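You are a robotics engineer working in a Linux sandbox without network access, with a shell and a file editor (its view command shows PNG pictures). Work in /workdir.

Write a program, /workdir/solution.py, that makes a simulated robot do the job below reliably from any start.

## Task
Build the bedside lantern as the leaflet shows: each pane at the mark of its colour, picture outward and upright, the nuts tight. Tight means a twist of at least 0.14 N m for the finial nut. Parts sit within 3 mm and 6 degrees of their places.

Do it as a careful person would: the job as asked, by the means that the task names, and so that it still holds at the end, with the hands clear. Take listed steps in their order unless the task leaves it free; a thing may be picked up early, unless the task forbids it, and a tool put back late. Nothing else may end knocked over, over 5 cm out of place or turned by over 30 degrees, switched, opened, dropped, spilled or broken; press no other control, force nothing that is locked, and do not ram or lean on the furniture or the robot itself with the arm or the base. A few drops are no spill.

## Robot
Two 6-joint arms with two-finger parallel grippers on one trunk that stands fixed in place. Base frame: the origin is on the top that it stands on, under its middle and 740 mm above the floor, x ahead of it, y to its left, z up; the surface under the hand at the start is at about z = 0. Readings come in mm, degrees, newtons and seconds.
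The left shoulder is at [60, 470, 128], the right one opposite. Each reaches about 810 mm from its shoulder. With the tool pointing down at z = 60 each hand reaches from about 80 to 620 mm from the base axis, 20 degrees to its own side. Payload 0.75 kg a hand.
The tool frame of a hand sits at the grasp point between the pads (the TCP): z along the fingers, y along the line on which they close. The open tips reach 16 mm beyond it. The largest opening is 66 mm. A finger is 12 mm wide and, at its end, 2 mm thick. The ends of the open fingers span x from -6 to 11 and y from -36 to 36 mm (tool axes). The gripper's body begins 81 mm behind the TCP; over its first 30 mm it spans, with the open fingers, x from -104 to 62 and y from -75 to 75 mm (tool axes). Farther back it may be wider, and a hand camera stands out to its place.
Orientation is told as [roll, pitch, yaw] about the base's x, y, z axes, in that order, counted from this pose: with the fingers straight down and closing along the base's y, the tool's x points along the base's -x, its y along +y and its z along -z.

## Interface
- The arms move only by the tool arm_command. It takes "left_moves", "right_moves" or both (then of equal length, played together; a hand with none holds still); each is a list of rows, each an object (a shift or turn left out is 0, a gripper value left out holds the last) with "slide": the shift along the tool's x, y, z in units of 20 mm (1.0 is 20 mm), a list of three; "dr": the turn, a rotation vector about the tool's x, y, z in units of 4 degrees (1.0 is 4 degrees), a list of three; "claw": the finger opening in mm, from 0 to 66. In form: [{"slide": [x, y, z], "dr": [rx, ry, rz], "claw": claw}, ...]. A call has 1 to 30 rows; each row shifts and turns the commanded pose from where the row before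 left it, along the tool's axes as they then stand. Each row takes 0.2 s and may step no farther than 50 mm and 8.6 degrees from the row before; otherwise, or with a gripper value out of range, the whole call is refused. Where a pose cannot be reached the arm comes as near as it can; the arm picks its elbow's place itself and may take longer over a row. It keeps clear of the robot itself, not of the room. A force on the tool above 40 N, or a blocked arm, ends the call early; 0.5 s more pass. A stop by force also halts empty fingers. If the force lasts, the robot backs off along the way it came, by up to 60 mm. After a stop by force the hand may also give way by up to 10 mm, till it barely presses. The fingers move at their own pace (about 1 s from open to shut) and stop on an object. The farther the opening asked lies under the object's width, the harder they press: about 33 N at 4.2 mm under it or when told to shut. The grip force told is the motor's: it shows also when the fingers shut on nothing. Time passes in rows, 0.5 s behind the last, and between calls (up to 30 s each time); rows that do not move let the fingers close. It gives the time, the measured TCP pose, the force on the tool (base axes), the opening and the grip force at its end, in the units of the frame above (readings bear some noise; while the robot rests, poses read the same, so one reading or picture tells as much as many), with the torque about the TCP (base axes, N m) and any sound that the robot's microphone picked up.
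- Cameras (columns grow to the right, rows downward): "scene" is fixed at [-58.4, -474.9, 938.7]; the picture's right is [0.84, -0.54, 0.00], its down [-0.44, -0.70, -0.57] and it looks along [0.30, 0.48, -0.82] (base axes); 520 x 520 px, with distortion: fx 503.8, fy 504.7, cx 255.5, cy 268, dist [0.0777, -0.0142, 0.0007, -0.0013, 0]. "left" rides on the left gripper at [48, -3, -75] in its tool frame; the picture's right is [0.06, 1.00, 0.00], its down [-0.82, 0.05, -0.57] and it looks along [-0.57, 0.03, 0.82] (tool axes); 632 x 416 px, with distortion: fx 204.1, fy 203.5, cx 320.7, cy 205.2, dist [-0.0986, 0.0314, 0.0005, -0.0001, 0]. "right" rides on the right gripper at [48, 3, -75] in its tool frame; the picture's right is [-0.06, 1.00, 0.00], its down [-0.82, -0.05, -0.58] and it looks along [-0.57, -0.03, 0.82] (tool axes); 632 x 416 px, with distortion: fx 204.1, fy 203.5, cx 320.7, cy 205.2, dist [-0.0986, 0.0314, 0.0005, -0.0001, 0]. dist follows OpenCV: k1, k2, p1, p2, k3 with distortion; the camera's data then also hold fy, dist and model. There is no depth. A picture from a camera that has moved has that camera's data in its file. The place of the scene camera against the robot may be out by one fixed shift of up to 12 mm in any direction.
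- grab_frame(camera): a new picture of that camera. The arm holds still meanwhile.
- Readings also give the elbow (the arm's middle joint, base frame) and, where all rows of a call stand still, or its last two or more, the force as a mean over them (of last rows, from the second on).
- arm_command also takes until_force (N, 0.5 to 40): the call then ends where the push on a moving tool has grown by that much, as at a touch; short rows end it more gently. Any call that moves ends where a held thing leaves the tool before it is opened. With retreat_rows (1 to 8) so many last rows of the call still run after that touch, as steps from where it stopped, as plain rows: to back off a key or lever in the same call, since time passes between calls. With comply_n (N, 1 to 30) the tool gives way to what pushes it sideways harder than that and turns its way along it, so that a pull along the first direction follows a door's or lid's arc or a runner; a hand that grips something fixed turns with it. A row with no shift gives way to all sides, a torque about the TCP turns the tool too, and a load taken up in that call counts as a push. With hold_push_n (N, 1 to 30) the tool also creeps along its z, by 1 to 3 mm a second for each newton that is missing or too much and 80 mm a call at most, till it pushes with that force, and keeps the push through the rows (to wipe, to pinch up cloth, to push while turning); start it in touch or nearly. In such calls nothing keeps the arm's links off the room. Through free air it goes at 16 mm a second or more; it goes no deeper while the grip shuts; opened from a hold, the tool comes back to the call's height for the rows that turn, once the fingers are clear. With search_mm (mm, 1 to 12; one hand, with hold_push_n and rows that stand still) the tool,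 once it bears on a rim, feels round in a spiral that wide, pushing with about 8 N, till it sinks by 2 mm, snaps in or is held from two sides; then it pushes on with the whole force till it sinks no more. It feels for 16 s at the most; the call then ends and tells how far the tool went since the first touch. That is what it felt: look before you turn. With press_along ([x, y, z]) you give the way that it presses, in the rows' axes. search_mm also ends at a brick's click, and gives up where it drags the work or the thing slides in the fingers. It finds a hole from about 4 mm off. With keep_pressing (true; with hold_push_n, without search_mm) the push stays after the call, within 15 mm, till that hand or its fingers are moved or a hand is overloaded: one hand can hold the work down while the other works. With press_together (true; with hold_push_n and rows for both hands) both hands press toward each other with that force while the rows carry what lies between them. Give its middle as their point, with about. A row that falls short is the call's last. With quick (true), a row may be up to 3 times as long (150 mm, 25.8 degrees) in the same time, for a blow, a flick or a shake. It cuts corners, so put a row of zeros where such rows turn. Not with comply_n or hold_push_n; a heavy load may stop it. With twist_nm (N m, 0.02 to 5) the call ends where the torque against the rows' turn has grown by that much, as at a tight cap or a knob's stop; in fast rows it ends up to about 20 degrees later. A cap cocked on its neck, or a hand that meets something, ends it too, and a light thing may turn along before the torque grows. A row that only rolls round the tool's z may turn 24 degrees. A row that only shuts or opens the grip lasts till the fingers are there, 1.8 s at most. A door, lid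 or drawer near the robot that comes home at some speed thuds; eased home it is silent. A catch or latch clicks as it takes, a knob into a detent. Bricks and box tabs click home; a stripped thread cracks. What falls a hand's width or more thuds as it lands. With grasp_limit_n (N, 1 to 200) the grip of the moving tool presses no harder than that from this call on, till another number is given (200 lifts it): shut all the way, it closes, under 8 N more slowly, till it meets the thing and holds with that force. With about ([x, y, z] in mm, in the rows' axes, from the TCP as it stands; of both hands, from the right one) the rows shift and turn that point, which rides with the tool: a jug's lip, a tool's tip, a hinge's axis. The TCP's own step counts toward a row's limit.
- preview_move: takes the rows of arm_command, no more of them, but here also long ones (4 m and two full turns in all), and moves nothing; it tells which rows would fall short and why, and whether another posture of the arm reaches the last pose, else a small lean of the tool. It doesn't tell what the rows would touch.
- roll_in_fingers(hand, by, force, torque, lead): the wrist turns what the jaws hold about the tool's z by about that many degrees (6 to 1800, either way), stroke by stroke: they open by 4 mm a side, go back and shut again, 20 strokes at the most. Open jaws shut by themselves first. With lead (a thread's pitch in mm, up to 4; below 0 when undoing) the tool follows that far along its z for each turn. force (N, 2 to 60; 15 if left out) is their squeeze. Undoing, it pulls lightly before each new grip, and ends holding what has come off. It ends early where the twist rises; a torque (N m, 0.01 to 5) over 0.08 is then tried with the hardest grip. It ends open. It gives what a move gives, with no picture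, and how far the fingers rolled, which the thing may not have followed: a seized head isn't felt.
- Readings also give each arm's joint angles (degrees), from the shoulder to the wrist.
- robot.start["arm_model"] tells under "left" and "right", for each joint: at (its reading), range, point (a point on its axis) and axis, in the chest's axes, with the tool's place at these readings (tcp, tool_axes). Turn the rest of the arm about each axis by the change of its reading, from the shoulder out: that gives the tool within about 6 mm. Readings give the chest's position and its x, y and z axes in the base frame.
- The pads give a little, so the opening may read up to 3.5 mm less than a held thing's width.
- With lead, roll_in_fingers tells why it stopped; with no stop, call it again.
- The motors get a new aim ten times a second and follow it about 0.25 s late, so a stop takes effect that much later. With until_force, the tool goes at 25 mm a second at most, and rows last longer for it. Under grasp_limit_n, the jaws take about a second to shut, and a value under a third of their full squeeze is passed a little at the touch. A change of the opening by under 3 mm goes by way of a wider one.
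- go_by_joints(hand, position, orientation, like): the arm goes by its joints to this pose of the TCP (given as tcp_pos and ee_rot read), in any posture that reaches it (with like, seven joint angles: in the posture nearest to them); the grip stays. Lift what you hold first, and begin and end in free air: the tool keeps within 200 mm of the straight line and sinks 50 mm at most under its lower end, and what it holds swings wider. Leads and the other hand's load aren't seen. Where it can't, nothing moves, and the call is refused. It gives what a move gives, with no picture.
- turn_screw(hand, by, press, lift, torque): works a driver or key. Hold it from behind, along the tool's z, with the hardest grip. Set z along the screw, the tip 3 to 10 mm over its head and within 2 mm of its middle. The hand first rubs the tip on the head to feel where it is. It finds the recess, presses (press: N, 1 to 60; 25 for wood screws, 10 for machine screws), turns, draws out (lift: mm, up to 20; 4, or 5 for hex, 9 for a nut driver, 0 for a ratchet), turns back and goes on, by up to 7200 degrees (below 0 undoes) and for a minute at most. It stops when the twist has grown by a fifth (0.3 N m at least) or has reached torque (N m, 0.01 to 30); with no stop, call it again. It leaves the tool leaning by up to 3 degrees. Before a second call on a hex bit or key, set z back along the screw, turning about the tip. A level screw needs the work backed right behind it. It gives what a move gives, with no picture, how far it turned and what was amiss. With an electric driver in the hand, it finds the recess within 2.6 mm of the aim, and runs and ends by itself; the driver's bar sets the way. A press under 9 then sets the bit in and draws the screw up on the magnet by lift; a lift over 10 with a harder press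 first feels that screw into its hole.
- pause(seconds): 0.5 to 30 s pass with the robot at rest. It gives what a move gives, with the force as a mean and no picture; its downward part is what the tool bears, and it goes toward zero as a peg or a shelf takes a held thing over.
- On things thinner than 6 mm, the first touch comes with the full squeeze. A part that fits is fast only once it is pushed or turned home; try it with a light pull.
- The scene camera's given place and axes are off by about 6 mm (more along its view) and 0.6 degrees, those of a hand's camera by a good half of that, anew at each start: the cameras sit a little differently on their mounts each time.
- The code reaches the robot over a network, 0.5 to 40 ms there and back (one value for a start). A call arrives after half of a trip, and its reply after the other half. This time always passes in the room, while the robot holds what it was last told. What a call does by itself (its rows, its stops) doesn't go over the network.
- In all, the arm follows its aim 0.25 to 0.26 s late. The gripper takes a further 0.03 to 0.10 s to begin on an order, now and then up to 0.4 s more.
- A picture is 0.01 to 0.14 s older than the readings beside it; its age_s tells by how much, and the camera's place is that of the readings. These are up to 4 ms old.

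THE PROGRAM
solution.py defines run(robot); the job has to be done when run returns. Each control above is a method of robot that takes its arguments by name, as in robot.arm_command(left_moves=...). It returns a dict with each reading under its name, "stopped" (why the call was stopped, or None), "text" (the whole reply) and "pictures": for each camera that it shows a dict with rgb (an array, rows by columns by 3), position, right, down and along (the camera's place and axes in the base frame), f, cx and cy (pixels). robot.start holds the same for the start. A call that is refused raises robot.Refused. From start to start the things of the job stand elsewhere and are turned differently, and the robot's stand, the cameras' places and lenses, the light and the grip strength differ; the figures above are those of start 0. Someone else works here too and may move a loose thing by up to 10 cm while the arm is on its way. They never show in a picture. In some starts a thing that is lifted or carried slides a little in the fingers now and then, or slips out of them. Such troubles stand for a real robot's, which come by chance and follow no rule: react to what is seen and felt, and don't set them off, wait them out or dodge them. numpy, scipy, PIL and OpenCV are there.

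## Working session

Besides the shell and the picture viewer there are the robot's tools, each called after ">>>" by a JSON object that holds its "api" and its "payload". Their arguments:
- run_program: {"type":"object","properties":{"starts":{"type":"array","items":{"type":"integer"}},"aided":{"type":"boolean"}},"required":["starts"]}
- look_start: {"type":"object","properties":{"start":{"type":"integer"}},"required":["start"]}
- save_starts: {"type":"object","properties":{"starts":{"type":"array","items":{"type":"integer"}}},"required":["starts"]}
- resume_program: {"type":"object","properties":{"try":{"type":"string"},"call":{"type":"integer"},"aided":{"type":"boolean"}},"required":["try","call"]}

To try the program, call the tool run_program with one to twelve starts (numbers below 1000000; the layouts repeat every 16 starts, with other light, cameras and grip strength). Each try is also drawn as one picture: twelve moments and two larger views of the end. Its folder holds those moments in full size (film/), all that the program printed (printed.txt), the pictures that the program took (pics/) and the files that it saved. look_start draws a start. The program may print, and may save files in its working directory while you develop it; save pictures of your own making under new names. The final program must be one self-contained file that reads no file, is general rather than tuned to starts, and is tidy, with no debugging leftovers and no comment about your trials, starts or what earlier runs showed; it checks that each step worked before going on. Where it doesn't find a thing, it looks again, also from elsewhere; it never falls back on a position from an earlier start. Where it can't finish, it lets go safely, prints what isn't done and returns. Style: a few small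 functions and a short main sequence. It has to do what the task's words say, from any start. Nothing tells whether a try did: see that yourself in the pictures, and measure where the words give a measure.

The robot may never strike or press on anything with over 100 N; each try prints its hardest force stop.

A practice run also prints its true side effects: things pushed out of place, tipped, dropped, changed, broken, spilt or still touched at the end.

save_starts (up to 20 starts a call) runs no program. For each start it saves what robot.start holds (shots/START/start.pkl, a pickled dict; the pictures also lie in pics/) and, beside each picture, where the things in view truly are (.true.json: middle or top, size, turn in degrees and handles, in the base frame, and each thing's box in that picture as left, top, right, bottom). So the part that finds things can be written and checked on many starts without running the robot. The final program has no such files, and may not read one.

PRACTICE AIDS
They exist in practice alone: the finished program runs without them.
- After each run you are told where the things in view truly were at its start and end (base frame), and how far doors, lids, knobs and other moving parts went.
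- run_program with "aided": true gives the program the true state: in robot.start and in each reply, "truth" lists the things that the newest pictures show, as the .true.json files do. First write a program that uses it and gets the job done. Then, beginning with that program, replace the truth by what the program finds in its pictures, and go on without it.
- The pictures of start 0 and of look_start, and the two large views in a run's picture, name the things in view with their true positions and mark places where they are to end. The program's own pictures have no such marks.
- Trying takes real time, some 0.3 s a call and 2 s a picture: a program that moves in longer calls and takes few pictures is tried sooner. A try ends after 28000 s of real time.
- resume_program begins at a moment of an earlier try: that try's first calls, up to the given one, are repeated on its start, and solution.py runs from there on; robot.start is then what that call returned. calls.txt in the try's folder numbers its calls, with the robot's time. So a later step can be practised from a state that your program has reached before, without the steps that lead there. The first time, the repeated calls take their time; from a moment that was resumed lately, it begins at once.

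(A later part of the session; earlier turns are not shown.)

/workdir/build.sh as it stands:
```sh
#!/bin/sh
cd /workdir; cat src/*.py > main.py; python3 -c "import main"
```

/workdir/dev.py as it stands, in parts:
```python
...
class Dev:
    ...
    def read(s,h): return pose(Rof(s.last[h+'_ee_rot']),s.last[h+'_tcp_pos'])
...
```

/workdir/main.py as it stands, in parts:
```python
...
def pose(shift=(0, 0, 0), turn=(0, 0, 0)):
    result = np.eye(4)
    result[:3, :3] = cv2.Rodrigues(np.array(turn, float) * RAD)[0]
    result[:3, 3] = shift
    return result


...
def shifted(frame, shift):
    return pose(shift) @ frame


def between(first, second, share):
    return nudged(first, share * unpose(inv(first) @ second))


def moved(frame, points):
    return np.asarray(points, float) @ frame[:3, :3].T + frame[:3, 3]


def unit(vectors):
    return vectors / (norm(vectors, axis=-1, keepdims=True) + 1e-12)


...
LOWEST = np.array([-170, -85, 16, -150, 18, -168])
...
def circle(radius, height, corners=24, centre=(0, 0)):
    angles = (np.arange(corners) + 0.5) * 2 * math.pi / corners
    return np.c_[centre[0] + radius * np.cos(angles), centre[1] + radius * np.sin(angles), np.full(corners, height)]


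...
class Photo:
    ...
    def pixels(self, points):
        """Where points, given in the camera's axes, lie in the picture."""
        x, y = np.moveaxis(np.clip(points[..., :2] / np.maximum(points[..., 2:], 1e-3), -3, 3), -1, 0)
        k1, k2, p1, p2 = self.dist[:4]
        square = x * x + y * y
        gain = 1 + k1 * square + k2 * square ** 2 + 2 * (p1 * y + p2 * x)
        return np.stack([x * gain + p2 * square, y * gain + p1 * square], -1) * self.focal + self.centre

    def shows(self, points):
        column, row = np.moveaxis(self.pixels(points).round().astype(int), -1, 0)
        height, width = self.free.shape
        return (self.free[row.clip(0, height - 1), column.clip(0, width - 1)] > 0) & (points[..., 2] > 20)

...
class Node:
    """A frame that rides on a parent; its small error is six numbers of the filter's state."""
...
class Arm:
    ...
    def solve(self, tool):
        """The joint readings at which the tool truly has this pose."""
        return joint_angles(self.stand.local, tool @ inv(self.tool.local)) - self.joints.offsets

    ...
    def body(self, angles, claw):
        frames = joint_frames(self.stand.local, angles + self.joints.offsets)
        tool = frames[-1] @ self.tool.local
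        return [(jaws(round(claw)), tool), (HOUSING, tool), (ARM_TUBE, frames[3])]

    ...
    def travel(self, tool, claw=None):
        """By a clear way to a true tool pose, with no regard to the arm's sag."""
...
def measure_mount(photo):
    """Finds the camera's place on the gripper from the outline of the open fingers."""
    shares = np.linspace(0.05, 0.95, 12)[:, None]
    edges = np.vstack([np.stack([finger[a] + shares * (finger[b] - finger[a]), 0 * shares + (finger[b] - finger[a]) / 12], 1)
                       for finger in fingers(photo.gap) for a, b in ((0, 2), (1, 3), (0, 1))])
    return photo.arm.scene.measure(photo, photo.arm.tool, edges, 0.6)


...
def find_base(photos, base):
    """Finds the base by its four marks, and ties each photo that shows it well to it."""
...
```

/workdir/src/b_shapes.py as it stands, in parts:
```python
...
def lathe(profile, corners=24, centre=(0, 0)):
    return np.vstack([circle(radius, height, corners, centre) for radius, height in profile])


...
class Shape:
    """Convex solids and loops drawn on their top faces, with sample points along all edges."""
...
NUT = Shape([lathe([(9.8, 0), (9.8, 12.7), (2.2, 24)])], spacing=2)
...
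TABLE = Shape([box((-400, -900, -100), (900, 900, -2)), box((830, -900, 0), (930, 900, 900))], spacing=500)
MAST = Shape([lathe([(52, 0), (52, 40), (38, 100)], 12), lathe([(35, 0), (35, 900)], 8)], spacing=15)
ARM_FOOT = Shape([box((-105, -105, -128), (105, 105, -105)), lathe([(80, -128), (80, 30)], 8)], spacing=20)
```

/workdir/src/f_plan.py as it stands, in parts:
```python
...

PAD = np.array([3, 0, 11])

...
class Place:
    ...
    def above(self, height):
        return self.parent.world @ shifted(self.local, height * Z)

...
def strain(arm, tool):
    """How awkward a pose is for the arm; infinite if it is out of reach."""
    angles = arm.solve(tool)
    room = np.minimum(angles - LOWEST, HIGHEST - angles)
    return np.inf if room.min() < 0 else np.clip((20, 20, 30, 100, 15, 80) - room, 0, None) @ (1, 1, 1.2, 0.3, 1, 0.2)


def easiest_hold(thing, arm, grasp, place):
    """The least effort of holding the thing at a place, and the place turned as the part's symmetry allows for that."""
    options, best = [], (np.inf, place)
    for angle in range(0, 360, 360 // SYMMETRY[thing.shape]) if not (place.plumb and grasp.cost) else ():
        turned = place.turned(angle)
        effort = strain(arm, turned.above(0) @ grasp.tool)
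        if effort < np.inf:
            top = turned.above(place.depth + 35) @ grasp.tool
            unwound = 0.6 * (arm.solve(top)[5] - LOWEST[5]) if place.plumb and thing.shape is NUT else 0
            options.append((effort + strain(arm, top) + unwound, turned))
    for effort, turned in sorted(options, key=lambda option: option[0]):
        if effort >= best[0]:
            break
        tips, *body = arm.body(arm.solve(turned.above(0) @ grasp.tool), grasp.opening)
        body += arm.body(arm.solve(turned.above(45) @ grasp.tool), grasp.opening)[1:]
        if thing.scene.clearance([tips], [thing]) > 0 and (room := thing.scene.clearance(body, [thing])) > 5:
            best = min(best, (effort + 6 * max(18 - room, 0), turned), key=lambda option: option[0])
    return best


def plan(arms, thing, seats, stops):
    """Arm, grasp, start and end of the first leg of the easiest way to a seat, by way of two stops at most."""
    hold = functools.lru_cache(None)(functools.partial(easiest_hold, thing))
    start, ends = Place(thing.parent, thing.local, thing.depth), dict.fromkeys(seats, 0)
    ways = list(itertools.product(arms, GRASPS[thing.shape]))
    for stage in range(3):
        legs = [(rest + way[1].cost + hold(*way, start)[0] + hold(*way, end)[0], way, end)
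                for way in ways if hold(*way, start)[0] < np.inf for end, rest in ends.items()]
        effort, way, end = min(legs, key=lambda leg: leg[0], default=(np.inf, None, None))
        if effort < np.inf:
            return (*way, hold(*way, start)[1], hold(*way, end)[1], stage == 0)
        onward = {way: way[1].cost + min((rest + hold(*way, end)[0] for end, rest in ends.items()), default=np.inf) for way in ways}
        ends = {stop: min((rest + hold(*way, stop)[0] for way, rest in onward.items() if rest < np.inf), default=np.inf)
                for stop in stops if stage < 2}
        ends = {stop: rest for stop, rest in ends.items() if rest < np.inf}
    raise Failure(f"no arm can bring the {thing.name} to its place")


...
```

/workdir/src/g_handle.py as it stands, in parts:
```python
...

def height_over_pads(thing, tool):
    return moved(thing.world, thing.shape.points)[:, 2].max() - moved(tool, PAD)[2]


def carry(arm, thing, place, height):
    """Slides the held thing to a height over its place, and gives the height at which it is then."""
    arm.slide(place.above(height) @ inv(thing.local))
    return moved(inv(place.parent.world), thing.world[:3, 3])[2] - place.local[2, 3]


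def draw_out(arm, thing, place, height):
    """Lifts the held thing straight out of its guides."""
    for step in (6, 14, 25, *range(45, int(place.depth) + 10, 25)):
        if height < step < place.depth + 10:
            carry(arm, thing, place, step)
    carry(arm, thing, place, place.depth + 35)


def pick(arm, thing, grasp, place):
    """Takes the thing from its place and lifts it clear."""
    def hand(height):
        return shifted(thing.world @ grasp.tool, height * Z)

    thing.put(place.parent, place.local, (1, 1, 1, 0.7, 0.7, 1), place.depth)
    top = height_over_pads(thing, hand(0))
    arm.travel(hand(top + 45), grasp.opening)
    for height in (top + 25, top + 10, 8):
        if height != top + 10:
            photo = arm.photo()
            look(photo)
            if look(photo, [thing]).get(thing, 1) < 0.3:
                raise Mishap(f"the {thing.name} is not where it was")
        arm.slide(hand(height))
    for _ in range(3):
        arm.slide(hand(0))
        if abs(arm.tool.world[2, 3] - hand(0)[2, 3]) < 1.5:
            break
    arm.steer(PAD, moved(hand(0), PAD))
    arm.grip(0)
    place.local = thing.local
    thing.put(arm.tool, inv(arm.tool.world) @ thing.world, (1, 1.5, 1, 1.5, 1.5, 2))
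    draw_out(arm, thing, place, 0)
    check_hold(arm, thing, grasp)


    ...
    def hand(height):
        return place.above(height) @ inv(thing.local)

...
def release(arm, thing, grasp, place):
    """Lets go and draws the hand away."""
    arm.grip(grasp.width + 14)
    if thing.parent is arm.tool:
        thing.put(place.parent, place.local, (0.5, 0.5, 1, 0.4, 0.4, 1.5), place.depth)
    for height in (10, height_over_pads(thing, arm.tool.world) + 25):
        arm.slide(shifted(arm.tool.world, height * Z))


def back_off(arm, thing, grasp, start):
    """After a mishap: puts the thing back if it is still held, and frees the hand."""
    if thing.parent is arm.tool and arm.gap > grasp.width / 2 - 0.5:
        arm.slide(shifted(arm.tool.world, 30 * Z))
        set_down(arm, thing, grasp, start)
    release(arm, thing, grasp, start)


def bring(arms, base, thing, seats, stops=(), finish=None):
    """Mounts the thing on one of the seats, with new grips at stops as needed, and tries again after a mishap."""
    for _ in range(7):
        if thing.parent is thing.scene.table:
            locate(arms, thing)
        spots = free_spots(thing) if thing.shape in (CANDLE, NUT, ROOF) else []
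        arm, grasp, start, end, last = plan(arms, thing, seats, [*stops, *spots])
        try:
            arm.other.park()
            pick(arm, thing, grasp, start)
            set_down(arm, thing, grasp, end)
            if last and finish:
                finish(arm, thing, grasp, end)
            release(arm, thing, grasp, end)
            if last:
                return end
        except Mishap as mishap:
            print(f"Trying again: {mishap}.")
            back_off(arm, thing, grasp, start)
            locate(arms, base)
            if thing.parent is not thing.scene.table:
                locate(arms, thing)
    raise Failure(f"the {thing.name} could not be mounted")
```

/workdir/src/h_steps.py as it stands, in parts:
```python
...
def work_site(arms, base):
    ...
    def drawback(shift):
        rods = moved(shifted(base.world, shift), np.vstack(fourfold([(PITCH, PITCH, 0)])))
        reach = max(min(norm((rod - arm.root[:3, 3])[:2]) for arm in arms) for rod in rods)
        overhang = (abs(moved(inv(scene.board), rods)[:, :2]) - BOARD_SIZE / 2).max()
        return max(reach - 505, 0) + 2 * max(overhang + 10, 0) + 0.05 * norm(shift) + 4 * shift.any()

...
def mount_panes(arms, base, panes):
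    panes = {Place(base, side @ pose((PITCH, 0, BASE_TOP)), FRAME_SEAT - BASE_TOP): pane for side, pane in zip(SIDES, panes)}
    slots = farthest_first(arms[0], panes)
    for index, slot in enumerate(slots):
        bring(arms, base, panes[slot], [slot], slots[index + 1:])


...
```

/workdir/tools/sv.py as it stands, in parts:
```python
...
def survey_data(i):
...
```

```bash
cd /workdir && cat devtools.py tools/dry.py; ls; ls runs | tail -20; ls start0 start0/pics
```

```text
import sys,pickle,json,time
sys.path[:0]=['/workdir','/workdir/tools']
import main as M
from main import *
np.set_printoptions(suppress=True,linewidth=200,precision=2)
SH={'lantern base':'BASE','corner post':'POST','lantern pane':'PANE','top frame':'FRAME','finial nut':'NUT','battery candle':'CANDLE','lantern roof':'ROOF'}
def truth_things(scene,T,kinds=SH):
    out={}
    for x in T:
        n=x['name']
        if n not in kinds: continue
        c=x['centre'];foot=np.array([c[0],c[1],x['foot_top_z'][0]]);P=pose(foot,(x['yaw']+90)*Z);sl=(1,1,.3,.2,.2,1)
        if x['tilt']>5: continue
        if n=='lantern pane': P=pose(foot+[2*(x['tilt']>0),0,0],-x['tilt']*Y);sl=(1,1,.3,.2,1,.5)
        out.setdefault(SH[n].lower(),[]).append(Node(scene,None,P,sl,getattr(M,SH[n]),SH[n].lower()))
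    return out
def draw(photo,arm,things=None,sc=2,flip=True):
    s=arm.scene; im=cv2.resize((255*(photo.rgb/255.)**.7).astype(np.uint8)[...,::-1],None,fx=sc,fy=sc,interpolation=cv2.INTER_CUBIC); eye=arm.camera.world
    for t in things if things is not None else s.things:
        E=s.visible_edges(photo,eye,t,t.world)
        for u in photo.pixels(moved(inv(eye)@t.world,E[:,0])): cv2.circle(im,tuple(np.int32(((u+.5)*sc-.5)*16)),10,(0,255,0),-1,cv2.LINE_AA,4)
    return im[::-1,::-1].copy() if flip else im
class Fake:
    def __init__(s,i): s.start=pickle.load(open(f'/workdir/shots/{i}/start.pkl','rb'))
def sd(scene,a,b):
    e=inv(adjoint(a.world))@(a.twists()-b.twists()); return np.sqrt(np.diag(e@scene.cov@e.T))
class Rec:
    """counts calls, so that a state can be saved for resume_program"""
    def __init__(s,robot): s.__dict__['r']=robot; s.__dict__['n']=[0]
    def __getattr__(s,k):
        if k in('start','Refused'): return getattr(s.r,k)
        def call(**kw):
            s.n[0]+=1; return getattr(s.r,k)(**kw)
        return call
def save(name,robot,state):
    import copyreg
    copyreg.pickle(Rec,lambda o:(int,()))
    pickle.dump(state,open(name+'.pkl','wb')); print('saved',name,'at call',robot.n[0])
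def load(path,robot):
    st=pickle.load(open(path,'rb'))
    for a in st['arms']:
        a.robot=robot
        if not hasattr(a,'mount'): s0=Fake(2).start; a.mount=inv(Arm(Fake(2),Scene(),a.name).reading)@campose(s0['pictures'][a.name])
    for t in st['scene'].things: t.shape=getattr(M,t.name.split()[-1].upper(),t.shape)
    return st
def park(a): a.move(pointing((110,250*a.side,260),-80*a.side))
def quick_start(robot):
    sc=Scene(); arms=[Arm(robot,sc,h) for h in('left','right')]; arms[0].other,arms[1].other=arms[::-1]
    T={(x['name'],tuple(x['centre'])):x for x in robot.start['truth']}.values(); W=truth_things(sc,T); base=W['base'][0]
    for a in arms: a.move(shifted(a.tool.world,(0,0,max(0,240-a.tool.world[2,3]))),pointing((110,250*a.side,260),-80*a.side))
    for a in arms:
        c=base.world[:3,3]+40*Z; az=heading(c-a.root[:3,3])
        for k,(da,dip,roll) in enumerate([(0,50,0),(25,45,60),(-20,45,80),(-30,50,0),(0,40,-70),(30,50,-50),(0,65,0)]):
            T=gaze(a,c,az+da,dip,340,roll)
            for _ in range(30):
                if not a.reaches(T): T=shifted(T,10*unit((a.root[:3,3]-T[:3,3])*[1,1,0]))
            a.move(T,rest=1)
            p=a.photo(False); measure_mount(a,p); p=a.photo(); r=look(a,[base]+W['frame']+W['post'],p)
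        print(a.name,a.joints.offsets,{t.name:round(float(v),2) for t,v in r.items()})
        if a.side<0 or 1: park(a)
    return dict(scene=sc,arms=arms,W=W)
import glob
from PIL import Image
def pic(f):
    d={k:np.array(v) if isinstance(v,list) else v for k,v in json.load(open(f[:-4]+'.json')).items()}; d['rgb']=np.array(Image.open(f)); return d
def campose(p):
    c=pose(p['position']); c[:3,:3]=Rotation.from_matrix(np.c_[p['right'],p['down'],p['along']]).as_matrix(); return c
def replay_to(a,p,m0,gap=66.):
    T=campose(p)@inv(m0); a.note({a.name+'_tcp_pos':T[:3,3],a.name+'_ee_rot':Rotation.from_matrix((T@pose(turn=180*Y))[:3,:3]).as_euler('xyz',degrees=True),a.name+'_finger_gap':gap,a.name+'_contact_force':[0,0,0]})
NP=[0]
def show(a,things=None,tag='',sc=2):
    p=a.photo(); r=look(a,things,p); NP[0]+=1; cv2.imwrite(f'o{NP[0]:03d}{tag}{a.name[0]}.png',draw(p,a,things,sc)); return {t.name:round(float(v),2) for t,v in r.items()}
def err(thing,goal): return unpose(inv(goal)@thing.world)
def carry(a,thing,goal,**k): return a.slide(goal@inv(thing.world)@a.tool.world,**k)

LOG=[None]
def log(*a):
    if LOG[0] is None: LOG[0]=open('log.txt','w')
    print(*a,file=LOG[0],flush=True)
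def f1(v,n=1): return '['+' '.join(f'{x:.{n}f}' for x in v)+']'
def hook(robot,pictures=True):
    look0,carry0,plan0=M.look,M.carry,M.plan
    def look(arm,things=None,photo=None):
        photo=photo or arm.photo(); before={t:inv(arm.camera.world)@t.world for t in arm.scene.things}; r=look0(arm,things,photo)
        log(robot.n[0],' look',arm.name[0],*[f"{t.name}:{v:.2f}/{norm(unpose(inv(before[t])@inv(arm.camera.world)@t.world)[:3]):.1f}" for t,v in r.items()])
        if pictures: cv2.imwrite(f'o{robot.n[0]:04d}{arm.name[0]}.jpg',draw(photo,arm,list(r)))
        return r
    def carry(arm,thing,goal,**k):
        r=carry0(arm,thing,goal,**k); log(robot.n[0],'  carry z',round(goal[2,3],1),f1(r),'F',f1(arm.force,0),'gap',arm.gap,arm.reply['stopped'] or ''); return r
    def plan(arms,thing,*a,**k):
        t=time.process_time(); r=plan0(arms,thing,*a,**k)
        log(robot.n[0],'PLAN',thing.name,f1(thing.world[:3,3]),r and (r[0].name,f1(unpose(r[1].tool)),r[1].cost,f1(r[2][:3,3])),round(time.process_time()-t,1),'s'); return r
    M.look,M.carry,M.plan=look,carry,plan
    play0=M.Arm.play; J=open('joints.txt','w')
    def play(arm,path,*a,**k):
        a0,q0=arm.aim,arm.joints.angles; r=play0(arm,path,*a,**k)
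        print(robot.n[0],arm.name[0],len(path),f"{arm.reply['clock']:.1f}",'d',f1(arm.aim-a0,2),'lead0',f1(a0-q0,2),'lead',f1(arm.aim-arm.joints.angles,2),'q',f1(arm.joints.angles,0),'F',f1(arm.force,0),'M',f1(arm.reply[arm.name+'_moment'],2),'gap',arm.gap,arm.reply[arm.name+'_grip_force'],*[l for l in arm.reply['text'].split('\n') if not l.startswith(('left_','right_','clock','chest','left joints','right joints','stops so far'))],file=J,flush=True); return r
    M.Arm.play=play
    for n in ('pick','insert','release','watch','check_hold'):
        def wrap(f,n=n):
            def g(arm,*a,**k):
                r=f(arm,*a,**k); t=a[0]
                log(robot.n[0],n.upper(),arm.name[0],'t',arm.reply['clock'],'gap',arm.gap,f1(arm.tool.world[:3,3]),f1(unpose(t.local)) if isinstance(t,Node) else r); return r
            return g
        setattr(M,n,wrap(getattr(M,n)))
import contextlib,traceback
@contextlib.contextmanager
def guard(robot,st):
    try: yield
    except Exception as e:
        tb=e.__traceback__; loc={}
        while tb:
            loc.update({k:v for k,v in tb.tb_frame.f_locals.items() if isinstance(v,(np.ndarray,Node,Arm,Grasp,float))}); tb=tb.tb_next
        save('crash',robot,dict(st,loc=loc)); log(traceback.format_exc()); print('CRASH',repr(e))
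def explain(a,way,claw=66):
    sc=a.scene; held=[t for t in sc.things if t.parent is a.tool]
    for p,q_ in zip(way,way[1:]):
      for q in np.linspace(p,q_,6):
        body=a.body(q,claw); body+=[(t.shape,body[0][1]@t.local) for t in held]
        obs=[(t.shape,t.world,t.name) for t in sc.things if t not in held]+[(*f,'fix%d'%i) for i,f in enumerate(sc.fixtures)]+[(*b,'other') for b in a.other.body(a.other.joints.angles,a.other.gap)]
        g=sorted((round(gap_between(*b,*o[:2])),i,o[2]) for o in obs for i,b in enumerate(body))
        print(f1(body[0][1][:3,3],0),f1(q,0),g[:3])
import sys; sys.path[:0]=['/workdir','/workdir/tools']
from devtools import *
import io
with contextlib.redirect_stdout(io.StringIO()): from layouts import things
LIE={(1,'nut'):(116,-27),(4,'nut'):(116,-92),(13,'nut'):(116,13),(2,'candle'):(90,-178),(4,'candle'):(90,175),(12,'candle'):(90,-175),(10,'candle'):(17,177),(2,'roof'):(11,-90),(4,'roof'):(9,-175),(13,'roof'):(8,-87),(15,'roof'):(7,-88)}
class Bot:
    class Refused(Exception): pass
    def __init__(s,i):
        s.start=Fake(i).start; s.r={k:v for k,v in s.start.items() if k!='pictures'}; s.r['stopped']=None; s.width=0; s.n=0; s.t=0; s.turn=0
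        s.T={h:pose(s.r[h+'_tcp_pos'],Rotation.from_euler('xyz',s.r[h+'_ee_rot'],degrees=True).as_rotvec(degrees=True))@pose(turn=180*Y) for h in('left','right')}
    def arm_command(s,**k):
        (n,rows),=k.items(); h=n[:-6]; s.n+=1; s.t+=.5+.2*len(rows)
        for r in rows:
            assert norm(r['slide'])*20<50 and (norm(r['dr'])*4<8.6 or (norm(r['dr'][:2])<1e-4 and abs(r['dr'][2])*4<24)),r
            s.T[h]=s.T[h]@pose(np.array(r['slide'])*20,np.array(r['dr'])*4)
        s.r[h+'_tcp_pos']=s.T[h][:3,3]; s.r[h+'_ee_rot']=Rotation.from_matrix((s.T[h]@pose(turn=180*Y))[:3,:3]).as_euler('xyz',degrees=True)
        s.r[h+'_finger_gap']=r['claw'] or s.width-1.2
        if len(rows)==1 and r['claw']==0 and abs(r['dr'][2])>1: s.turn+=r['dr'][2]*4
        s.r[h+'_moment']=[0,0,max(0,s.turn-2150)*.008]
        return dict(s.r)
    def go_by_joints(s,**k): return dict(s.r)
def stock(i):
    def take_stock(arms):
        sc=arms[0].scene; M.survey(arms); T=things(i)
        if i==12: T.append(dict(name='battery candle',centre=[28,65,19],tilt=90,yaw=92,foot_top_z=[0,38]))
        g=lambda n:[t for t in T if t['name'].endswith(n)]
        c=g('frame')[0]['centre']; jig=Node(sc,sc.table,pose((c[0]-65,c[1]+205,0))); sc.board=jig.world; sc.fixtures+=[(x,jig.world) for x in(BOARD,RACKS,LEAFLET)]
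        b=g('base')[0]; base=Node(sc,sc.table,pose((*b['centre'][:2],9),(b['yaw']+90)*Z),shape=BASE,name='base')
        posts=[Node(sc,jig,p,shape=POST,name='post') for p in POSTS_IN_JIG]; panes=[Node(sc,jig,PANES_IN_JIG[k],shape=PANE,name=n+' pane') for k,n in zip((1,2,3,0),MARKS)]
        frame=Node(sc,jig,FRAME_IN_JIG,shape=FRAME,name='frame')
        def loose(n,sh,mid):
            o=[]
            for t in g(n):
                P=pose(turn=t['yaw']*Z)
                if t['tilt']>5: a,h=LIE[i,n]; P=pose(turn=a*np.cross(Z,pose(turn=h*Z)[:3,0]))@P
                o.append(Node(sc,sc.table,pose(t['centre'])@P@pose(-mid*Z),shape=sh,name=n))
            return o
        return base,(loose('candle',CANDLE,29)[0],posts,panes,frame,loose('nut',NUT,12),loose('roof',ROOF,22)[0])
    return take_stock
M.Arm.photo=lambda a:a; M.measure_mount=lambda p:0
M.look=lambda p,things=None:{t:1 for t in things or ()}
M.best_fit=lambda p,t,g,s:(1,t.world)
def inspect_(arms,t):
    m=moved(t.world,t.shape.middle); a=min(arms,key=lambda a:norm(m-a.root[:3,3])); n=len(M.photos_of(a,m,150+t.shape.radius))
    if n<3: OUT.append(f'(views {n})')
    return True
M.inspect=inspect_
plan0,watch0,site0,slide0=M.plan,M.watch,M.work_site,M.Arm.slide
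def plan_(arms,t,*a):
    t0=time.process_time(); r=plan0(arms,t,*a); arms[0].robot.width=r[1].width; arms[0].robot.turn=0
    e=sum(easiest_hold(t,r[0],r[1],p)[0] for p in r[2:4]); lean=round(tilt(r[1].tool@pose(turn=180*Y)))*np.sign(r[1].tool[2,0])
    OUT.append(f"{t.name.split()[0][:4]}:{r[0].name[0]}{lean:+.0f}/{e:.0f}"+('' if r[4] else '>'+f1(r[3].above(0)[:3,3],0)+('lie' if tilt(r[3].local)>9 else ''))+(f'({time.process_time()-t0:.0f}s)' if time.process_time()-t0>3 else '')); return r
def watch_(a,*k):
    n=a.robot.n; watch0(a,*k)
    if a.robot.n==n: OUT.append('(NOWATCH)')
def site_(arms,b):
    r=site0(arms,b); OUT.append('site'+f1(r[:2],0)+f1((r-b.world[:3,3])[:2],0)); return r
def slide_(a,T):
    r=slide0(a,T); q=a.joints.angles; c=a.scene.clearance(a.body(q,66)[1:],a.held); o=min(gap_between(*x,*y) for x in a.body(q,66) for y in a.other.body(a.other.joints.angles,66))
    for bad,n in ((c<4,'CLOSE'),(o<20,'ARMS'),(not a.reaches(T),'REACH')):
        if bad and not OUT[-1:]==[n]: OUT.append(n)
    return r
M.plan,M.watch,M.work_site,M.Arm.slide=plan_,watch_,site_,slide_
if __name__=='__main__':
  for i in map(int,sys.argv[1:]):
    OUT=[]; t0=time.process_time(); M.take_stock=stock(i); b=Bot(i); f=io.StringIO()
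    with contextlib.redirect_stdout(f): M.run(b)
    print(i,*OUT,'|',f.getvalue().replace('\n',' '),b.n,'calls %.0fs cpu %.0fs'%(b.t,time.process_time()-t0),flush=True)
__pycache__
build.sh
dev.py
devtools.py
kin.py
main.py
old
pics
runs
shots
solution.py
src
start0
tools
vis0.py
vis1.py
034_start20
034_start21
034_start22
034_start23
035_start24
035_start25
035_start26
035_start27
035_start28
035_start29
035_start30
035_start31
036_start33
036_start34
036_start36
036_start39
036_start42
036_start44
036_start45
036_start47
start0:
pics

start0/pics:
000_left.json
000_left.png
000_right.json
000_right.png
000_scene.json
000_scene.png
```

View /workdir/start0/pics/000_scene.png

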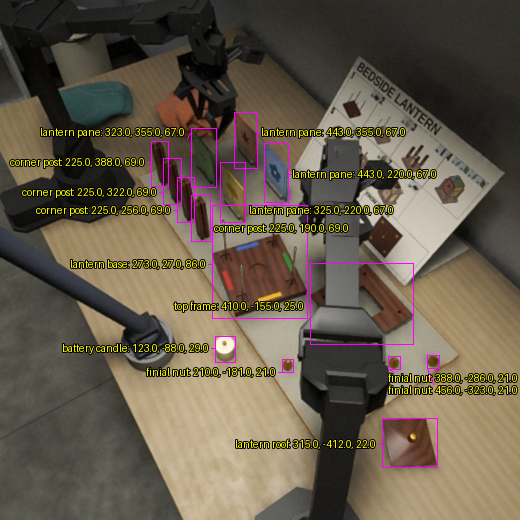

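```bash
cd /workdir && cat solution.py; cat tools/layouts.py | head -30; python3 tools/layouts.py | head -40
```

```text
import sys; sys.path.insert(0,'/workdir')
from devtools import *
def run(robot):
    robot=Rec(robot); t0=time.process_time()
    sc=Scene(); arms=L,R=[Arm(robot,sc,h) for h in('left','right')]; L.other,R.other=R,L
    st=dict(scene=sc,arms=arms)
    with guard(robot,st):
        P=survey(arms); base=Node(sc,shape=BASE,name='base'); ok=find_base(P,base)
        posts,panes,frame=find_jig(P,sc)
        loose=[find_loose(P,sc,sh,n) for sh,n in [(ROOF,'roof'),(CANDLE,'candle')]+[(NUT,'nut')]*4]
        log(ok,[(p.name,f1(p.local[:2,3],0),round(float(pane_hue(P,p)))) for p in panes],time.process_time()-t0)
        st.update(base=base,posts=posts,panes=panes,frame=frame,loose=loose,close=[])
        for t in loose:
            c=moved(t.world,t.shape.middle); a=min(arms,key=lambda a:norm(c-a.root[:3,3]))
            Q=photos_of(a,c,150+t.shape.radius); st['close'].append(Q); log(t.name,f1(c,0),a.name,len(Q),a.reply['clock'],time.process_time()-t0)
        for a in arms: a.reply=None
        save('close',robot,st)
import json,numpy as np
def things(i):
    T={}
    for c in ['scene','left','right']:
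        for x in json.load(open(f'/workdir/shots/{i}/pics/000_{c}.true.json'))['things']: T[(x['name'],tuple(x['centre']))]=x
    return list(T.values())
if __name__=='__main__':
  for i in range(16):
    T=things(i); f=lambda n:[x for x in T if n in x['name']]
    s=lambda x:f"({x['centre'][0]:.0f},{x['centre'][1]:.0f},{x['foot_top_z'][0]:.0f}|{x.get('yaw')},{x.get('tilt')})"
    print(i,'frame',*map(s,f('frame')),'base',*map(s,f('base')),'candle',*map(s,f('candle')),'roof',*map(s,f('roof')),'nuts',*map(s,f('nut')))
  print(json.dumps(things(0)[0])); print(json.load(open('/workdir/shots/0/pics/000_scene.true.json')).keys())
0 frame (410,-155,21|-90.0,0) base (273,27,9|-102.0,0) candle (123,-88,0|-31.0,0) roof (315,-412,0|-30.0,0) nuts (210,-181,9|118.0,0) (241,-264,9|110.0,0) (388,-286,9|-164.0,0) (456,-323,9|27.0,0)
1 frame (410,-5,21|-90.0,0) base (325,200,9|-90.0,0) candle (315,-246,0|33.0,0) roof (103,168,0|-52.0,0) nuts (301,30,9|74.0,0) (353,-135,9|90.0,0) (408,-117,9|10.0,0) (542,-50,-9|-76.0,116)
2 frame (410,-155,21|-90.0,0) base (261,15,9|-180.0,0) candle (130,-212,-3|-87.0,90) roof (399,-357,-2|-93.0,11) nuts (229,-255,9|-77.0,0) (297,-249,9|-168.0,0) (411,-285,9|90.0,0) (469,-285,9|90.0,0)
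3 frame (410,-205,21|-90.0,0) base (325,0,9|-90.0,0) candle (89,22,0|42.0,0) roof (526,-431,0|-60.0,0) nuts (301,-251,9|-34.0,0) (329,-373,9|90.0,0) (411,-335,9|90.0,0) (535,-275,0|-44.0,0)
4 frame (410,-205,21|-90.0,0) base (325,0,9|-90.0,0) candle (133,72,-7|-95.0,90) roof (147,-217,-1|-177.0,9) nuts (203,-369,9|-92.0,0) (325,-311,9|-91.0,0) (391,-382,9|-77.0,0) (499,-415,-9|-44.0,116)
5 frame (360,-155,21|-90.0,0) base (275,50,9|-90.0,0) candle (407,43,9|131.0,0) roof (137,-148,9|48.0,0) nuts (240,-331,9|-67.0,0) (261,-212,9|178.0,0) (426,-276,9|-156.0,0) (489,-186,0|91.0,0)
6 frame (410,-205,21|-90.0,0) base (264,8,9|165.0,0) candle (454,53,9|-115.0,0) roof (214,-297,9|95.0,0) nuts (327,-368,9|-174.0,0) (399,-341,9|96.0,0) (469,-378,9|-145.0,0) (537,-277,0|-114.0,0)
7 frame (310,-205,21|-90.0,0) base (244,-11,9|-78.0,0) candle (305,-451,0|-153.0,0) roof (18,-128,0|-159.0,0) nuts (149,-351,9|11.0,0) (254,-372,9|-67.0,0) (311,-335,9|90.0,0) (506,-262,0|16.0,0)
8 frame (410,-155,21|-90.0,0) base (352,33,9|101.0,0) candle (204,-30,9|102.0,0) roof (221,-413,0|-89.0,0) nuts (241,-288,9|-135.0,0) (314,-293,9|140.0,0) (413,-316,9|48.0,0) (491,-327,9|33.0,0)
9 frame (410,-205,21|-90.0,0) base (325,0,9|-90.0,0) candle (291,-123,9|-58.0,0) roof (415,-466,0|-2.0,0) nuts (230,-331,9|-36.0,0) (396,-319,9|-4.0,0) (464,-335,9|-175.0,0) (525,-388,0|-100.0,0)
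10 frame (410,-205,21|-90.0,0) base (381,-13,9|72.0,0) candle (154,-48,-2|116.0,17) roof (205,-317,9|150.0,0) nuts (335,-331,9|67.0,0) (379,-380,9|-180.0,0) (482,-336,9|45.0,0) (498,-384,9|-85.0,0)
11 frame (410,-205,21|-90.0,0) base (325,0,9|-90.0,0) candle (464,73,9|148.0,0) roof (115,-74,0|-7.0,0) nuts (250,-321,9|-82.0,0) (323,-374,9|23.0,0) (364,-346,9|179.0,0) (450,-364,9|-139.0,0)
12 frame (310,-205,21|-90.0,0) base (225,0,9|-90.0,0) candle roof (512,-374,0|154.0,0) nuts (192,-375,9|10.0,0) (259,-314,9|-45.0,0) (353,-340,9|169.0,0) (437,-286,0|-140.0,0)
13 frame (410,-205,21|-90.0,0) base (173,-7,1|69.0,4) candle (411,-52,9|-98.0,0) roof (271,-422,-1|-94.0,8) nuts (295,-288,9|106.0,0) (379,-365,9|-84.0,0) (542,-278,-9|-36.0,116) (596,-282,0|84.0,0)
14 frame (410,-205,21|-90.0,0) base (202,0,9|152.0,0) candle (483,54,9|-8.0,0) roof (182,-294,9|101.0,0) nuts (273,-303,9|-149.0,0) (375,-370,9|171.0,0) (424,-327,9|110.0,0) (460,-384,9|-178.0,0)
15 frame (410,-205,21|-90.0,0) base (194,8,3|-65.0,2) candle (364,-2,9|96.0,0) roof (420,-429,-1|159.0,7) nuts (273,-352,9|178.0,0) (312,-389,9|-42.0,0) (384,-317,9|110.0,0) (500,-375,9|159.0,0)
{"name": "lantern base", "centre": [273.0, 27.0, 86.0], "size": [160.0, 160.0, 154.0], "yaw": -102.0, "tilt": 0, "foot_top_z": [9.0, 163.0], "box": [345, -171, 705, 130]}
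dict_keys(['time_s', 'things'])
```

```bash
cd /workdir && cat tools/cl.py tools/sv.py; cat tools/m.py; ls runs/036_start44 runs/036_start44/pics | head -30
```

```text
import sys; sys.path[:0]=['/workdir','/workdir/tools']
from devtools import *
import io
with contextlib.redirect_stdout(io.StringIO()): from layouts import things
def close(i):
    st=pickle.load(open(glob.glob(f'/workdir/runs/03[67]_start{i}/close.pkl')[0],'rb')); sc=st['scene']
    for t in sc.things: t.shape=getattr(M,t.name.split()[-1].upper())
    T=things(i%16)
    if i%16==12: T.append(dict(name='battery candle',centre=[28,65,19],tilt=90,yaw=92,foot_top_z=[0,38]))
    if i==47:
        for t in T:
            if t['name']=='lantern roof': t.update(centre=[367,-508,22],tilt=0,yaw=161)
    st['T']=T; return st
def crop(p,c,size,out=130,things=()):
    u=p.pixels(moved(inv(p.eye),c)); s=size*204/norm(c-p.eye[:3,3])*1.15; k=out/(2*s)
    A=np.array([[-k,0,out/2+k*u[0]],[0,-k,out/2+k*u[1]]]); im=cv2.warpAffine((255*(p.rgb/255.)**.8).astype(np.uint8)[...,::-1],A,(out,out),flags=cv2.INTER_CUBIC)
    for t in things:
        E=t.scene.visible_edges(p,t,t.world)
        for v in p.pixels(moved(inv(p.eye)@t.world,E[:,0])): cv2.circle(im,tuple(np.int32((A@np.r_[v,1])*16)),8,(0,255,0),-1,cv2.LINE_AA,4)
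    return im
def sheet(rows,name):
    w=max(map(len,rows)); cv2.imwrite(name,np.vstack([np.hstack(r+[0*r[0]]*(w-len(r))) for r in rows]))
if __name__=='__main__':
    rows=[]
    for i in map(int,sys.argv[1:]):
        st=close(i); r=[]
        for t,Q in zip(st['loose'],st['close']):
            r+=[crop(p,moved(t.world,t.shape.middle),t.shape.radius*1.4+5,100) for p in Q]+[np.zeros((100,100,3),np.uint8)]*(3-len(Q))
        rows.append(r)
    sheet(rows,'/tmp/s.png')
import sys; sys.path.insert(0,'/workdir')
from devtools import *
def survey_data(i):
    d=pickle.load(open(glob.glob(f'/workdir/runs/03[45]_start{i}/survey.pkl')[0],'rb'))
    class R: start=d['start']
    sc=Scene(); arms={h:Arm(R,sc,h) for h in('left','right')}; L,Rr=arms.values(); L.other,Rr.other=Rr,L
    P=[]
    for a in arms.values(): a.follow(joint_frames(a.root,a.solve(a.home))[-1])
    for name,reply,picture in d['shots']:
        a=arms[name]; a.note(reply); P.append(Photo(picture,a))
    T={}
    for t in d['truth']: T[(t['name'],tuple(np.round(np.array(t['centre'])/8)))]=t
    from layouts import things
    T=things(i%16)
    if i%16==12: T.append(dict(name='battery candle',centre=[28,65,19],tilt=90,yaw=92,foot_top_z=[0,38]))
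    return sc,arms,P,T
def home(a): a.follow(joint_frames(a.root,a.solve(a.home))[-1])
def calibrated(i):
    sc,arms,P,T=survey_data(i)
    for p in P: home(p.arm.other); p.recall(); measure_mount(p)
    S=[(s,shifted(f,9*Z)) for s,f in (spot([p],BASE) for p in P)]; base=Node(sc,None,max(S,key=lambda s:s[0])[1],(40,40,3,2,2,10),BASE,'base')
    for (s,f),p in sorted(zip(S,P),key=lambda x:-x[0][0])[:16]:
        home(p.arm.other); found,fit=best_fit(p,base,[f],(6,6,12,3,3,3))
        if found>.65: sc.hint(p.arm.camera,base,fit,(2,2,3,1,1,1)); look(p)
    return sc,arms,P,T,base
import sys,cv2,numpy as np
# montage: m.py out cols scale [rot] files...
out,cols,sc=sys.argv[1],int(sys.argv[2]),float(sys.argv[3]); fs=sys.argv[4:]
rot=False
if fs[0]=='rot': rot=True;fs=fs[1:]
ims=[]
for f in fs:
    im=cv2.imread(f)
    if rot: im=im[::-1,::-1].copy()
    im=cv2.resize(im,None,fx=sc,fy=sc,interpolation=cv2.INTER_CUBIC if sc>1 else cv2.INTER_AREA)
    cv2.putText(im,f.split('/')[-1][:-4],(3,14),0,0.45,(0,255,255),1)
    ims.append(im)
h=max(i.shape[0] for i in ims);w=max(i.shape[1] for i in ims)
ims=[cv2.copyMakeBorder(i,0,h-i.shape[0],0,w-i.shape[1],0) for i in ims]
while len(ims)%cols: ims.append(np.zeros_like(ims[0]))
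cv2.imwrite(out,np.vstack([np.hstack(ims[i:i+cols]) for i in range(0,len(ims),cols)]))
runs/036_start44:
calls.txt
close.pkl
film
film.png
log.txt
pics
printed.txt
solution.py

runs/036_start44/pics:
000_left.json
000_left.png
000_right.json
000_right.png
000_scene.json
000_scene.png
005_left.json
005_left.png
007_left.json
007_left.png
010_left.json
010_left.png
012_left.json
012_left.png
015_left.json
015_left.png
017_left.json
017_left.png
020_left.json
```

```bash
cd /workdir && export OMP_NUM_THREADS=1 && cat > /tmp/mast.py <<'E'
import sys; sys.path[:0]=['/workdir','/workdir/tools']
from sv import *
sc,arms,P,T=survey_data(28)
base=Node(sc,sc.table,pose((0,0,-500)),shape=BASE,name='base')
for p in P: measure_mount(p)
print(find_base(P,base))
ims=[]
for p in P:
    e=inv(p.eye)
    if p.shows(moved(e,[0,0,120.])):
        im=(255*(p.rgb/255.)**.6).astype(np.uint8)[...,::-1].copy()
        for z in range(0,400,50):
            for u in p.pixels(moved(e,circle(0.1,z,1))): cv2.circle(im,tuple(np.int32(u)),2,(0,255,0),-1)
        for r,z in((52,0),(52,40),(38,100)):
            for u in p.pixels(moved(e,circle(r,z,24))): cv2.circle(im,tuple(np.int32(u)),1,(0,0,255),-1)
        ims.append(im[::-1,::-1])
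print(len(ims))
ims=ims[:9]
while len(ims)%3: ims.append(0*ims[0])
cv2.imwrite('/tmp/s.png',np.vstack([np.hstack(ims[i:i+3]) for i in range(0,len(ims),3)]))
E
python3 /tmp/mast.py
```

```text
True
8
```

View /tmp/s.png

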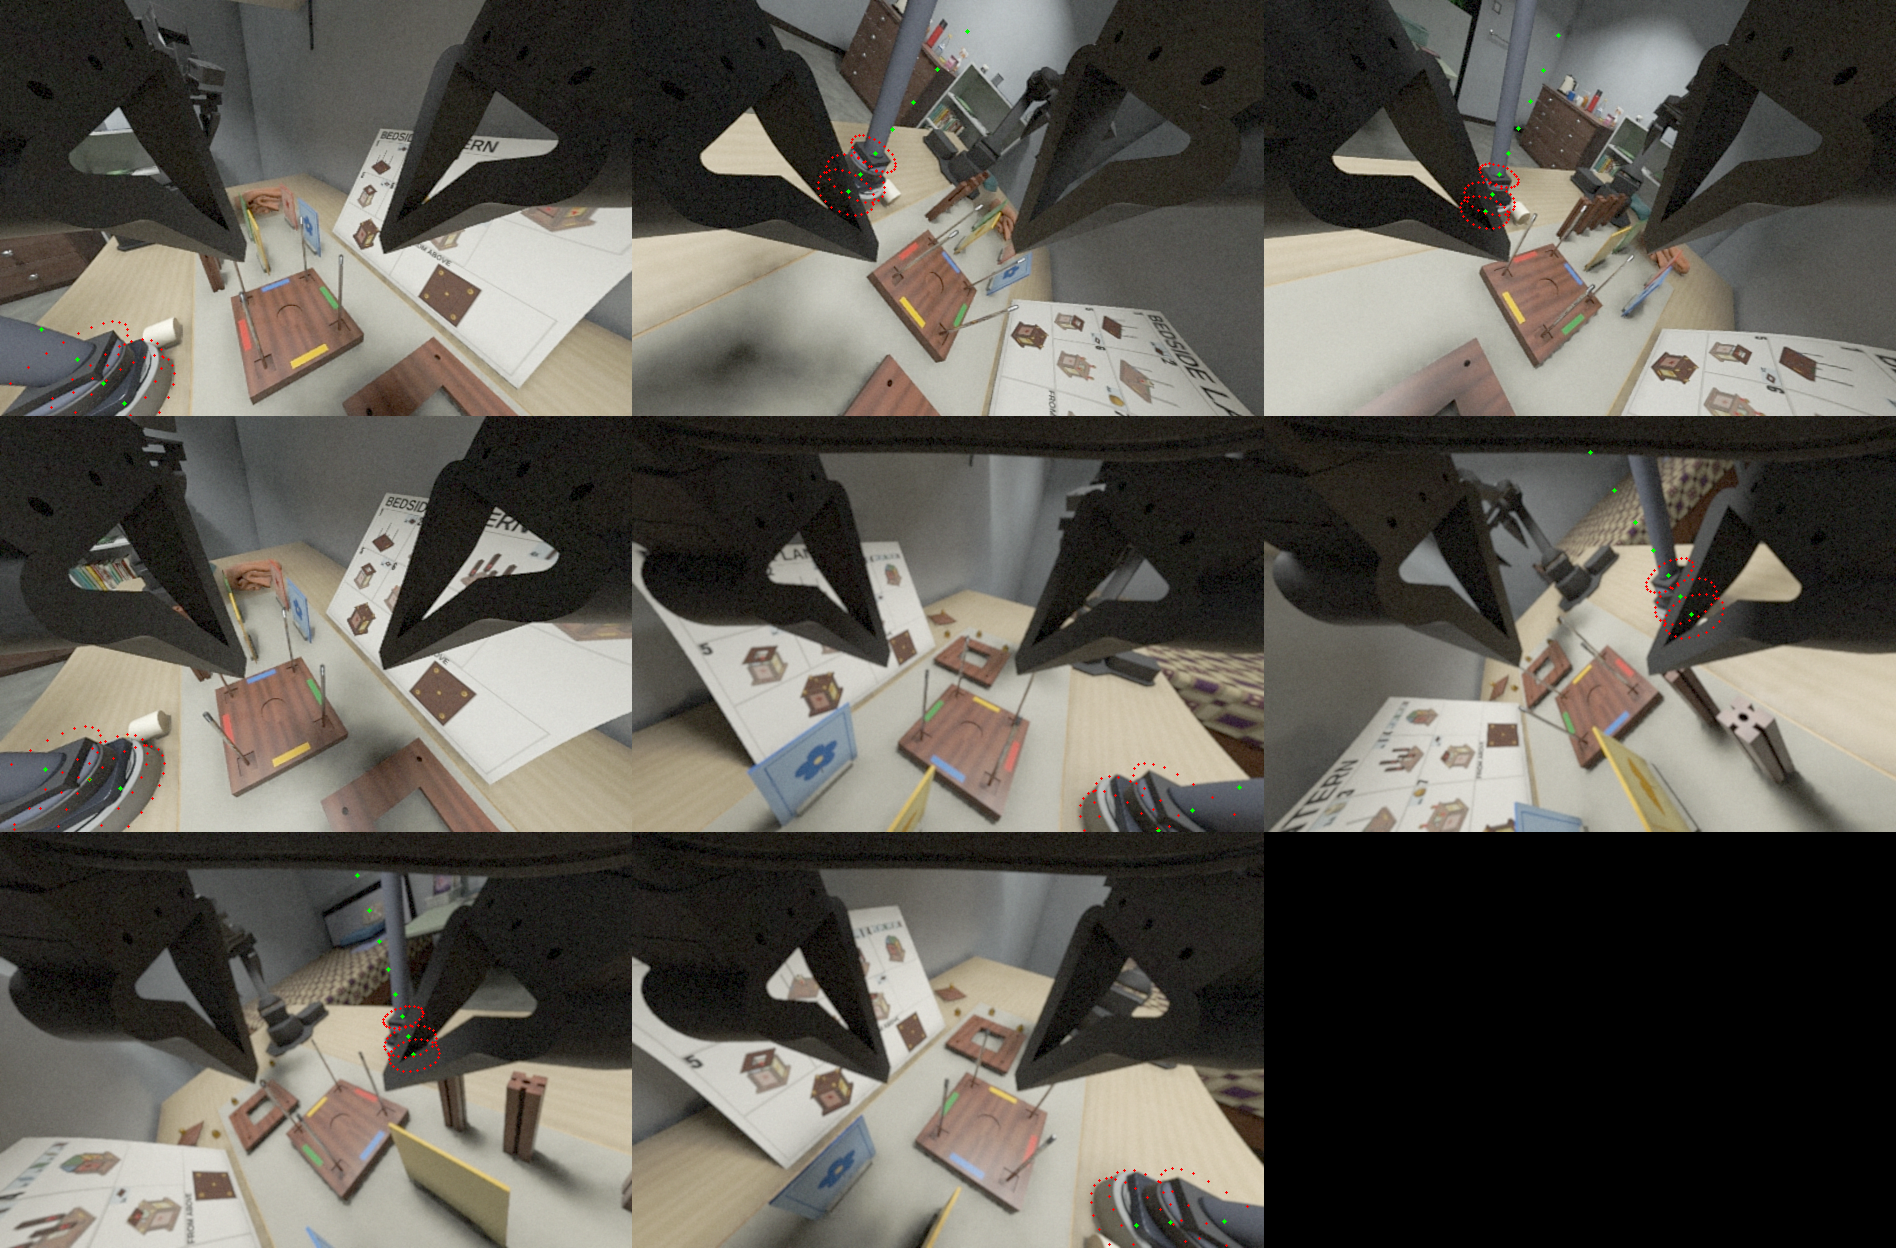

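```bash
cd /workdir && export OMP_NUM_THREADS=1 && cat >> /tmp/mast.py <<'E'
Q=[p for p in P if p.shows(moved(inv(p.eye),[0,0,120.]))]
rows=[]
for k,pts in {1:[(243,150),(290,0)],2:[(236,170),(258,0)],5:[(403,144),(378,44)],6:[(400,173),(393,48)]}.items():
    p=Q[k]; u=np.float32([[(631-x,415-y)] for x,y in pts]); K=np.array([[p.focal[0],0,p.centre[0]],[0,p.focal[1],p.centre[1]],[0,0,1]])
    n=cv2.undistortPoints(u,K,p.dist)[:,0]; r=np.c_[n,np.ones(2)]@p.eye[:3,:3].T; N=unit(np.cross(*r)); rows.append((*N,N@p.eye[:3,3]))
rows=np.array(rows)
for z in(100,200,300,400): print(z,np.linalg.lstsq(rows[:,:2],rows[:,3]-z*rows[:,2],rcond=None)[:2])
E
python3 /tmp/mast.py
```

```text
True
8
100 (array([-1.  ,  0.99]), array([21.36]))
200 (array([-37.5 ,  -0.94]), array([3.97]))
300 (array([-74.  ,  -2.86]), array([28.99]))
400 (array([-110.51,   -4.78]), array([96.42]))
```

```bash
cd /workdir && python3 - <<'E'
import re
def sub(f,a,b):
    s=open(f).read(); assert s.count(a)==1,(f,a,s.count(a)); open(f,'w').write(s.replace(a,b))
sub('src/b_shapes.py','MAST = Shape([lathe([(52, 0), (52, 40), (38, 100)], 12), lathe([(35, 0), (35, 900)], 8)], spacing=15)',
 'MAST = Shape([lathe([(50, 0), (50, 40), (33, 100)], 12), np.vstack([circle(22, 100, 8), circle(35, 900, 8, (-290, 0))])], spacing=15)')
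sub('src/f_plan.py','''def easiest_hold(thing, arm, grasp, place):''','''def height_over_pads(shape, place, tool):
    return moved(place, shape.points)[:, 2].max() - moved(tool, PAD)[2]


def easiest_hold(thing, arm, grasp, place):''')
sub('src/f_plan.py','''            top = turned.above(place.depth + 35) @ grasp.tool
            unwound = 0.6 * (arm.solve(top)[5] - LOWEST[5]) if place.plumb and thing.shape is NUT else 0
            options.append((effort + strain(arm, top) + unwound, turned))
    for effort, turned in sorted(options, key=lambda option: option[0]):
        if effort >= best[0]:
            break
        tips, *body = arm.body(arm.solve(turned.above(0) @ grasp.tool), grasp.opening)
        body += arm.body(arm.solve(turned.above(45) @ grasp.tool), grasp.opening)[1:]
''','''            top = shifted(low, (max(place.depth, height_over_pads(thing.shape, turned.above(0), low)) + HOVER) * Z)
            unwound = 0.6 * (arm.solve(top)[5] - LOWEST[5]) if place.plumb and thing.shape is NUT else 0
            options.append((effort + strain(arm, top) + unwound, turned, low, top))
    for effort, turned, low, top in sorted(options, key=lambda option: option[0]):
        if effort >= best[0]:
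            break
        tips, *body = arm.body(arm.solve(low), grasp.opening)
        body += arm.body(arm.solve(top), grasp.opening) + arm.body(arm.solve(between(low, top, 0.5)), grasp.opening)[1:]
''')
sub('src/f_plan.py','''        effort = strain(arm, turned.above(0) @ grasp.tool)
''','''        low = turned.above(0) @ grasp.tool
        effort = strain(arm, low)
''')
sub('src/f_plan.py','PAD = np.array([3, 0, 11])','PAD, HOVER = np.array([3, 0, 11]), 35')
sub('src/f_plan.py','def plan(arms, thing, seats, stops):','def plan(arms, thing, seats, stops, failed):')
sub('src/f_plan.py','legs = [(rest + way[1].cost + hold','legs = [(rest + way[1].cost + 30 * failed.count(way) + hold')
sub('src/g_handle.py','''def height_over_pads(thing, tool):
    return moved(thing.world, thing.shape.points)[:, 2].max() - moved(tool, PAD)[2]


''','')
sub('src/g_handle.py','carry(arm, thing, place, place.depth + 35)','carry(arm, thing, place, place.depth + HOVER)')
sub('src/g_handle.py','''    top = height_over_pads(thing, hand(0))
    arm.travel(hand(top + 45), grasp.opening)
    for height in (top + 25, top + 10, 8):
        if height != top + 10:
''','''    top = height_over_pads(thing.shape, thing.world, hand(0))
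    arm.travel(hand(top + HOVER), grasp.opening)
    for height in (top + 20, top + 10, 8):
        if height != top + 10:
''')
s=open('src/g_handle.py').read().replace('depth + 35','depth + HOVER').replace('height_over_pads(thing, arm.tool.world) + 25','height_over_pads(thing.shape, thing.world, arm.tool.world) + 20'); open('src/g_handle.py','w').write(s)
sub('src/g_handle.py','''    for _ in range(7):
        if thing.parent is thing.scene.table:''','''    failed = []
    for _ in range(8):
        if thing.parent is thing.scene.table:''')
sub('src/g_handle.py','[*stops, *spots])','[*stops, *spots], failed)')
sub('src/g_handle.py','''            back_off(arm, thing, grasp, start)
''','''            failed.append((arm, grasp))
            back_off(arm, thing, grasp, start)
''')
sub('src/h_steps.py','''        return max(reach - 505, 0) + 2 * max(overhang + 10, 0) + 0.05 * norm(shift) + 4 * shift.any()''',
'''        aside = norm(rods.mean(0)[:2] - (225, 8))
        return 2 * max(reach - 512, 0) + 3 * max(overhang - 3, 0) + 0.4 * aside + 0.05 * norm(shift) + 8 * shift.any()''')
sub('src/h_steps.py','''        bring(arms, base, panes[slot], [slot], slots[index + 1:])''','''        bring(arms, base, panes[slot], [slot], [stop.turned(angle) for stop in slots[index + 1:] for angle in (0, 180)])''')
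E
./build.sh && export OMP_NUM_THREADS=1 && (python3 tools/dry.py 0 1 2 3 4 5 6 7 > /tmp/d0.txt 2>&1 & python3 tools/dry.py 8 9 10 11 12 13 14 15 > /tmp/d1.txt 2>&1; wait; cat /tmp/d0.txt /tmp/d1.txt)
```

```text
Still running in the background as job /tmp/bash_jobs.1000/39f4faca31f7 (pid 6062).
```

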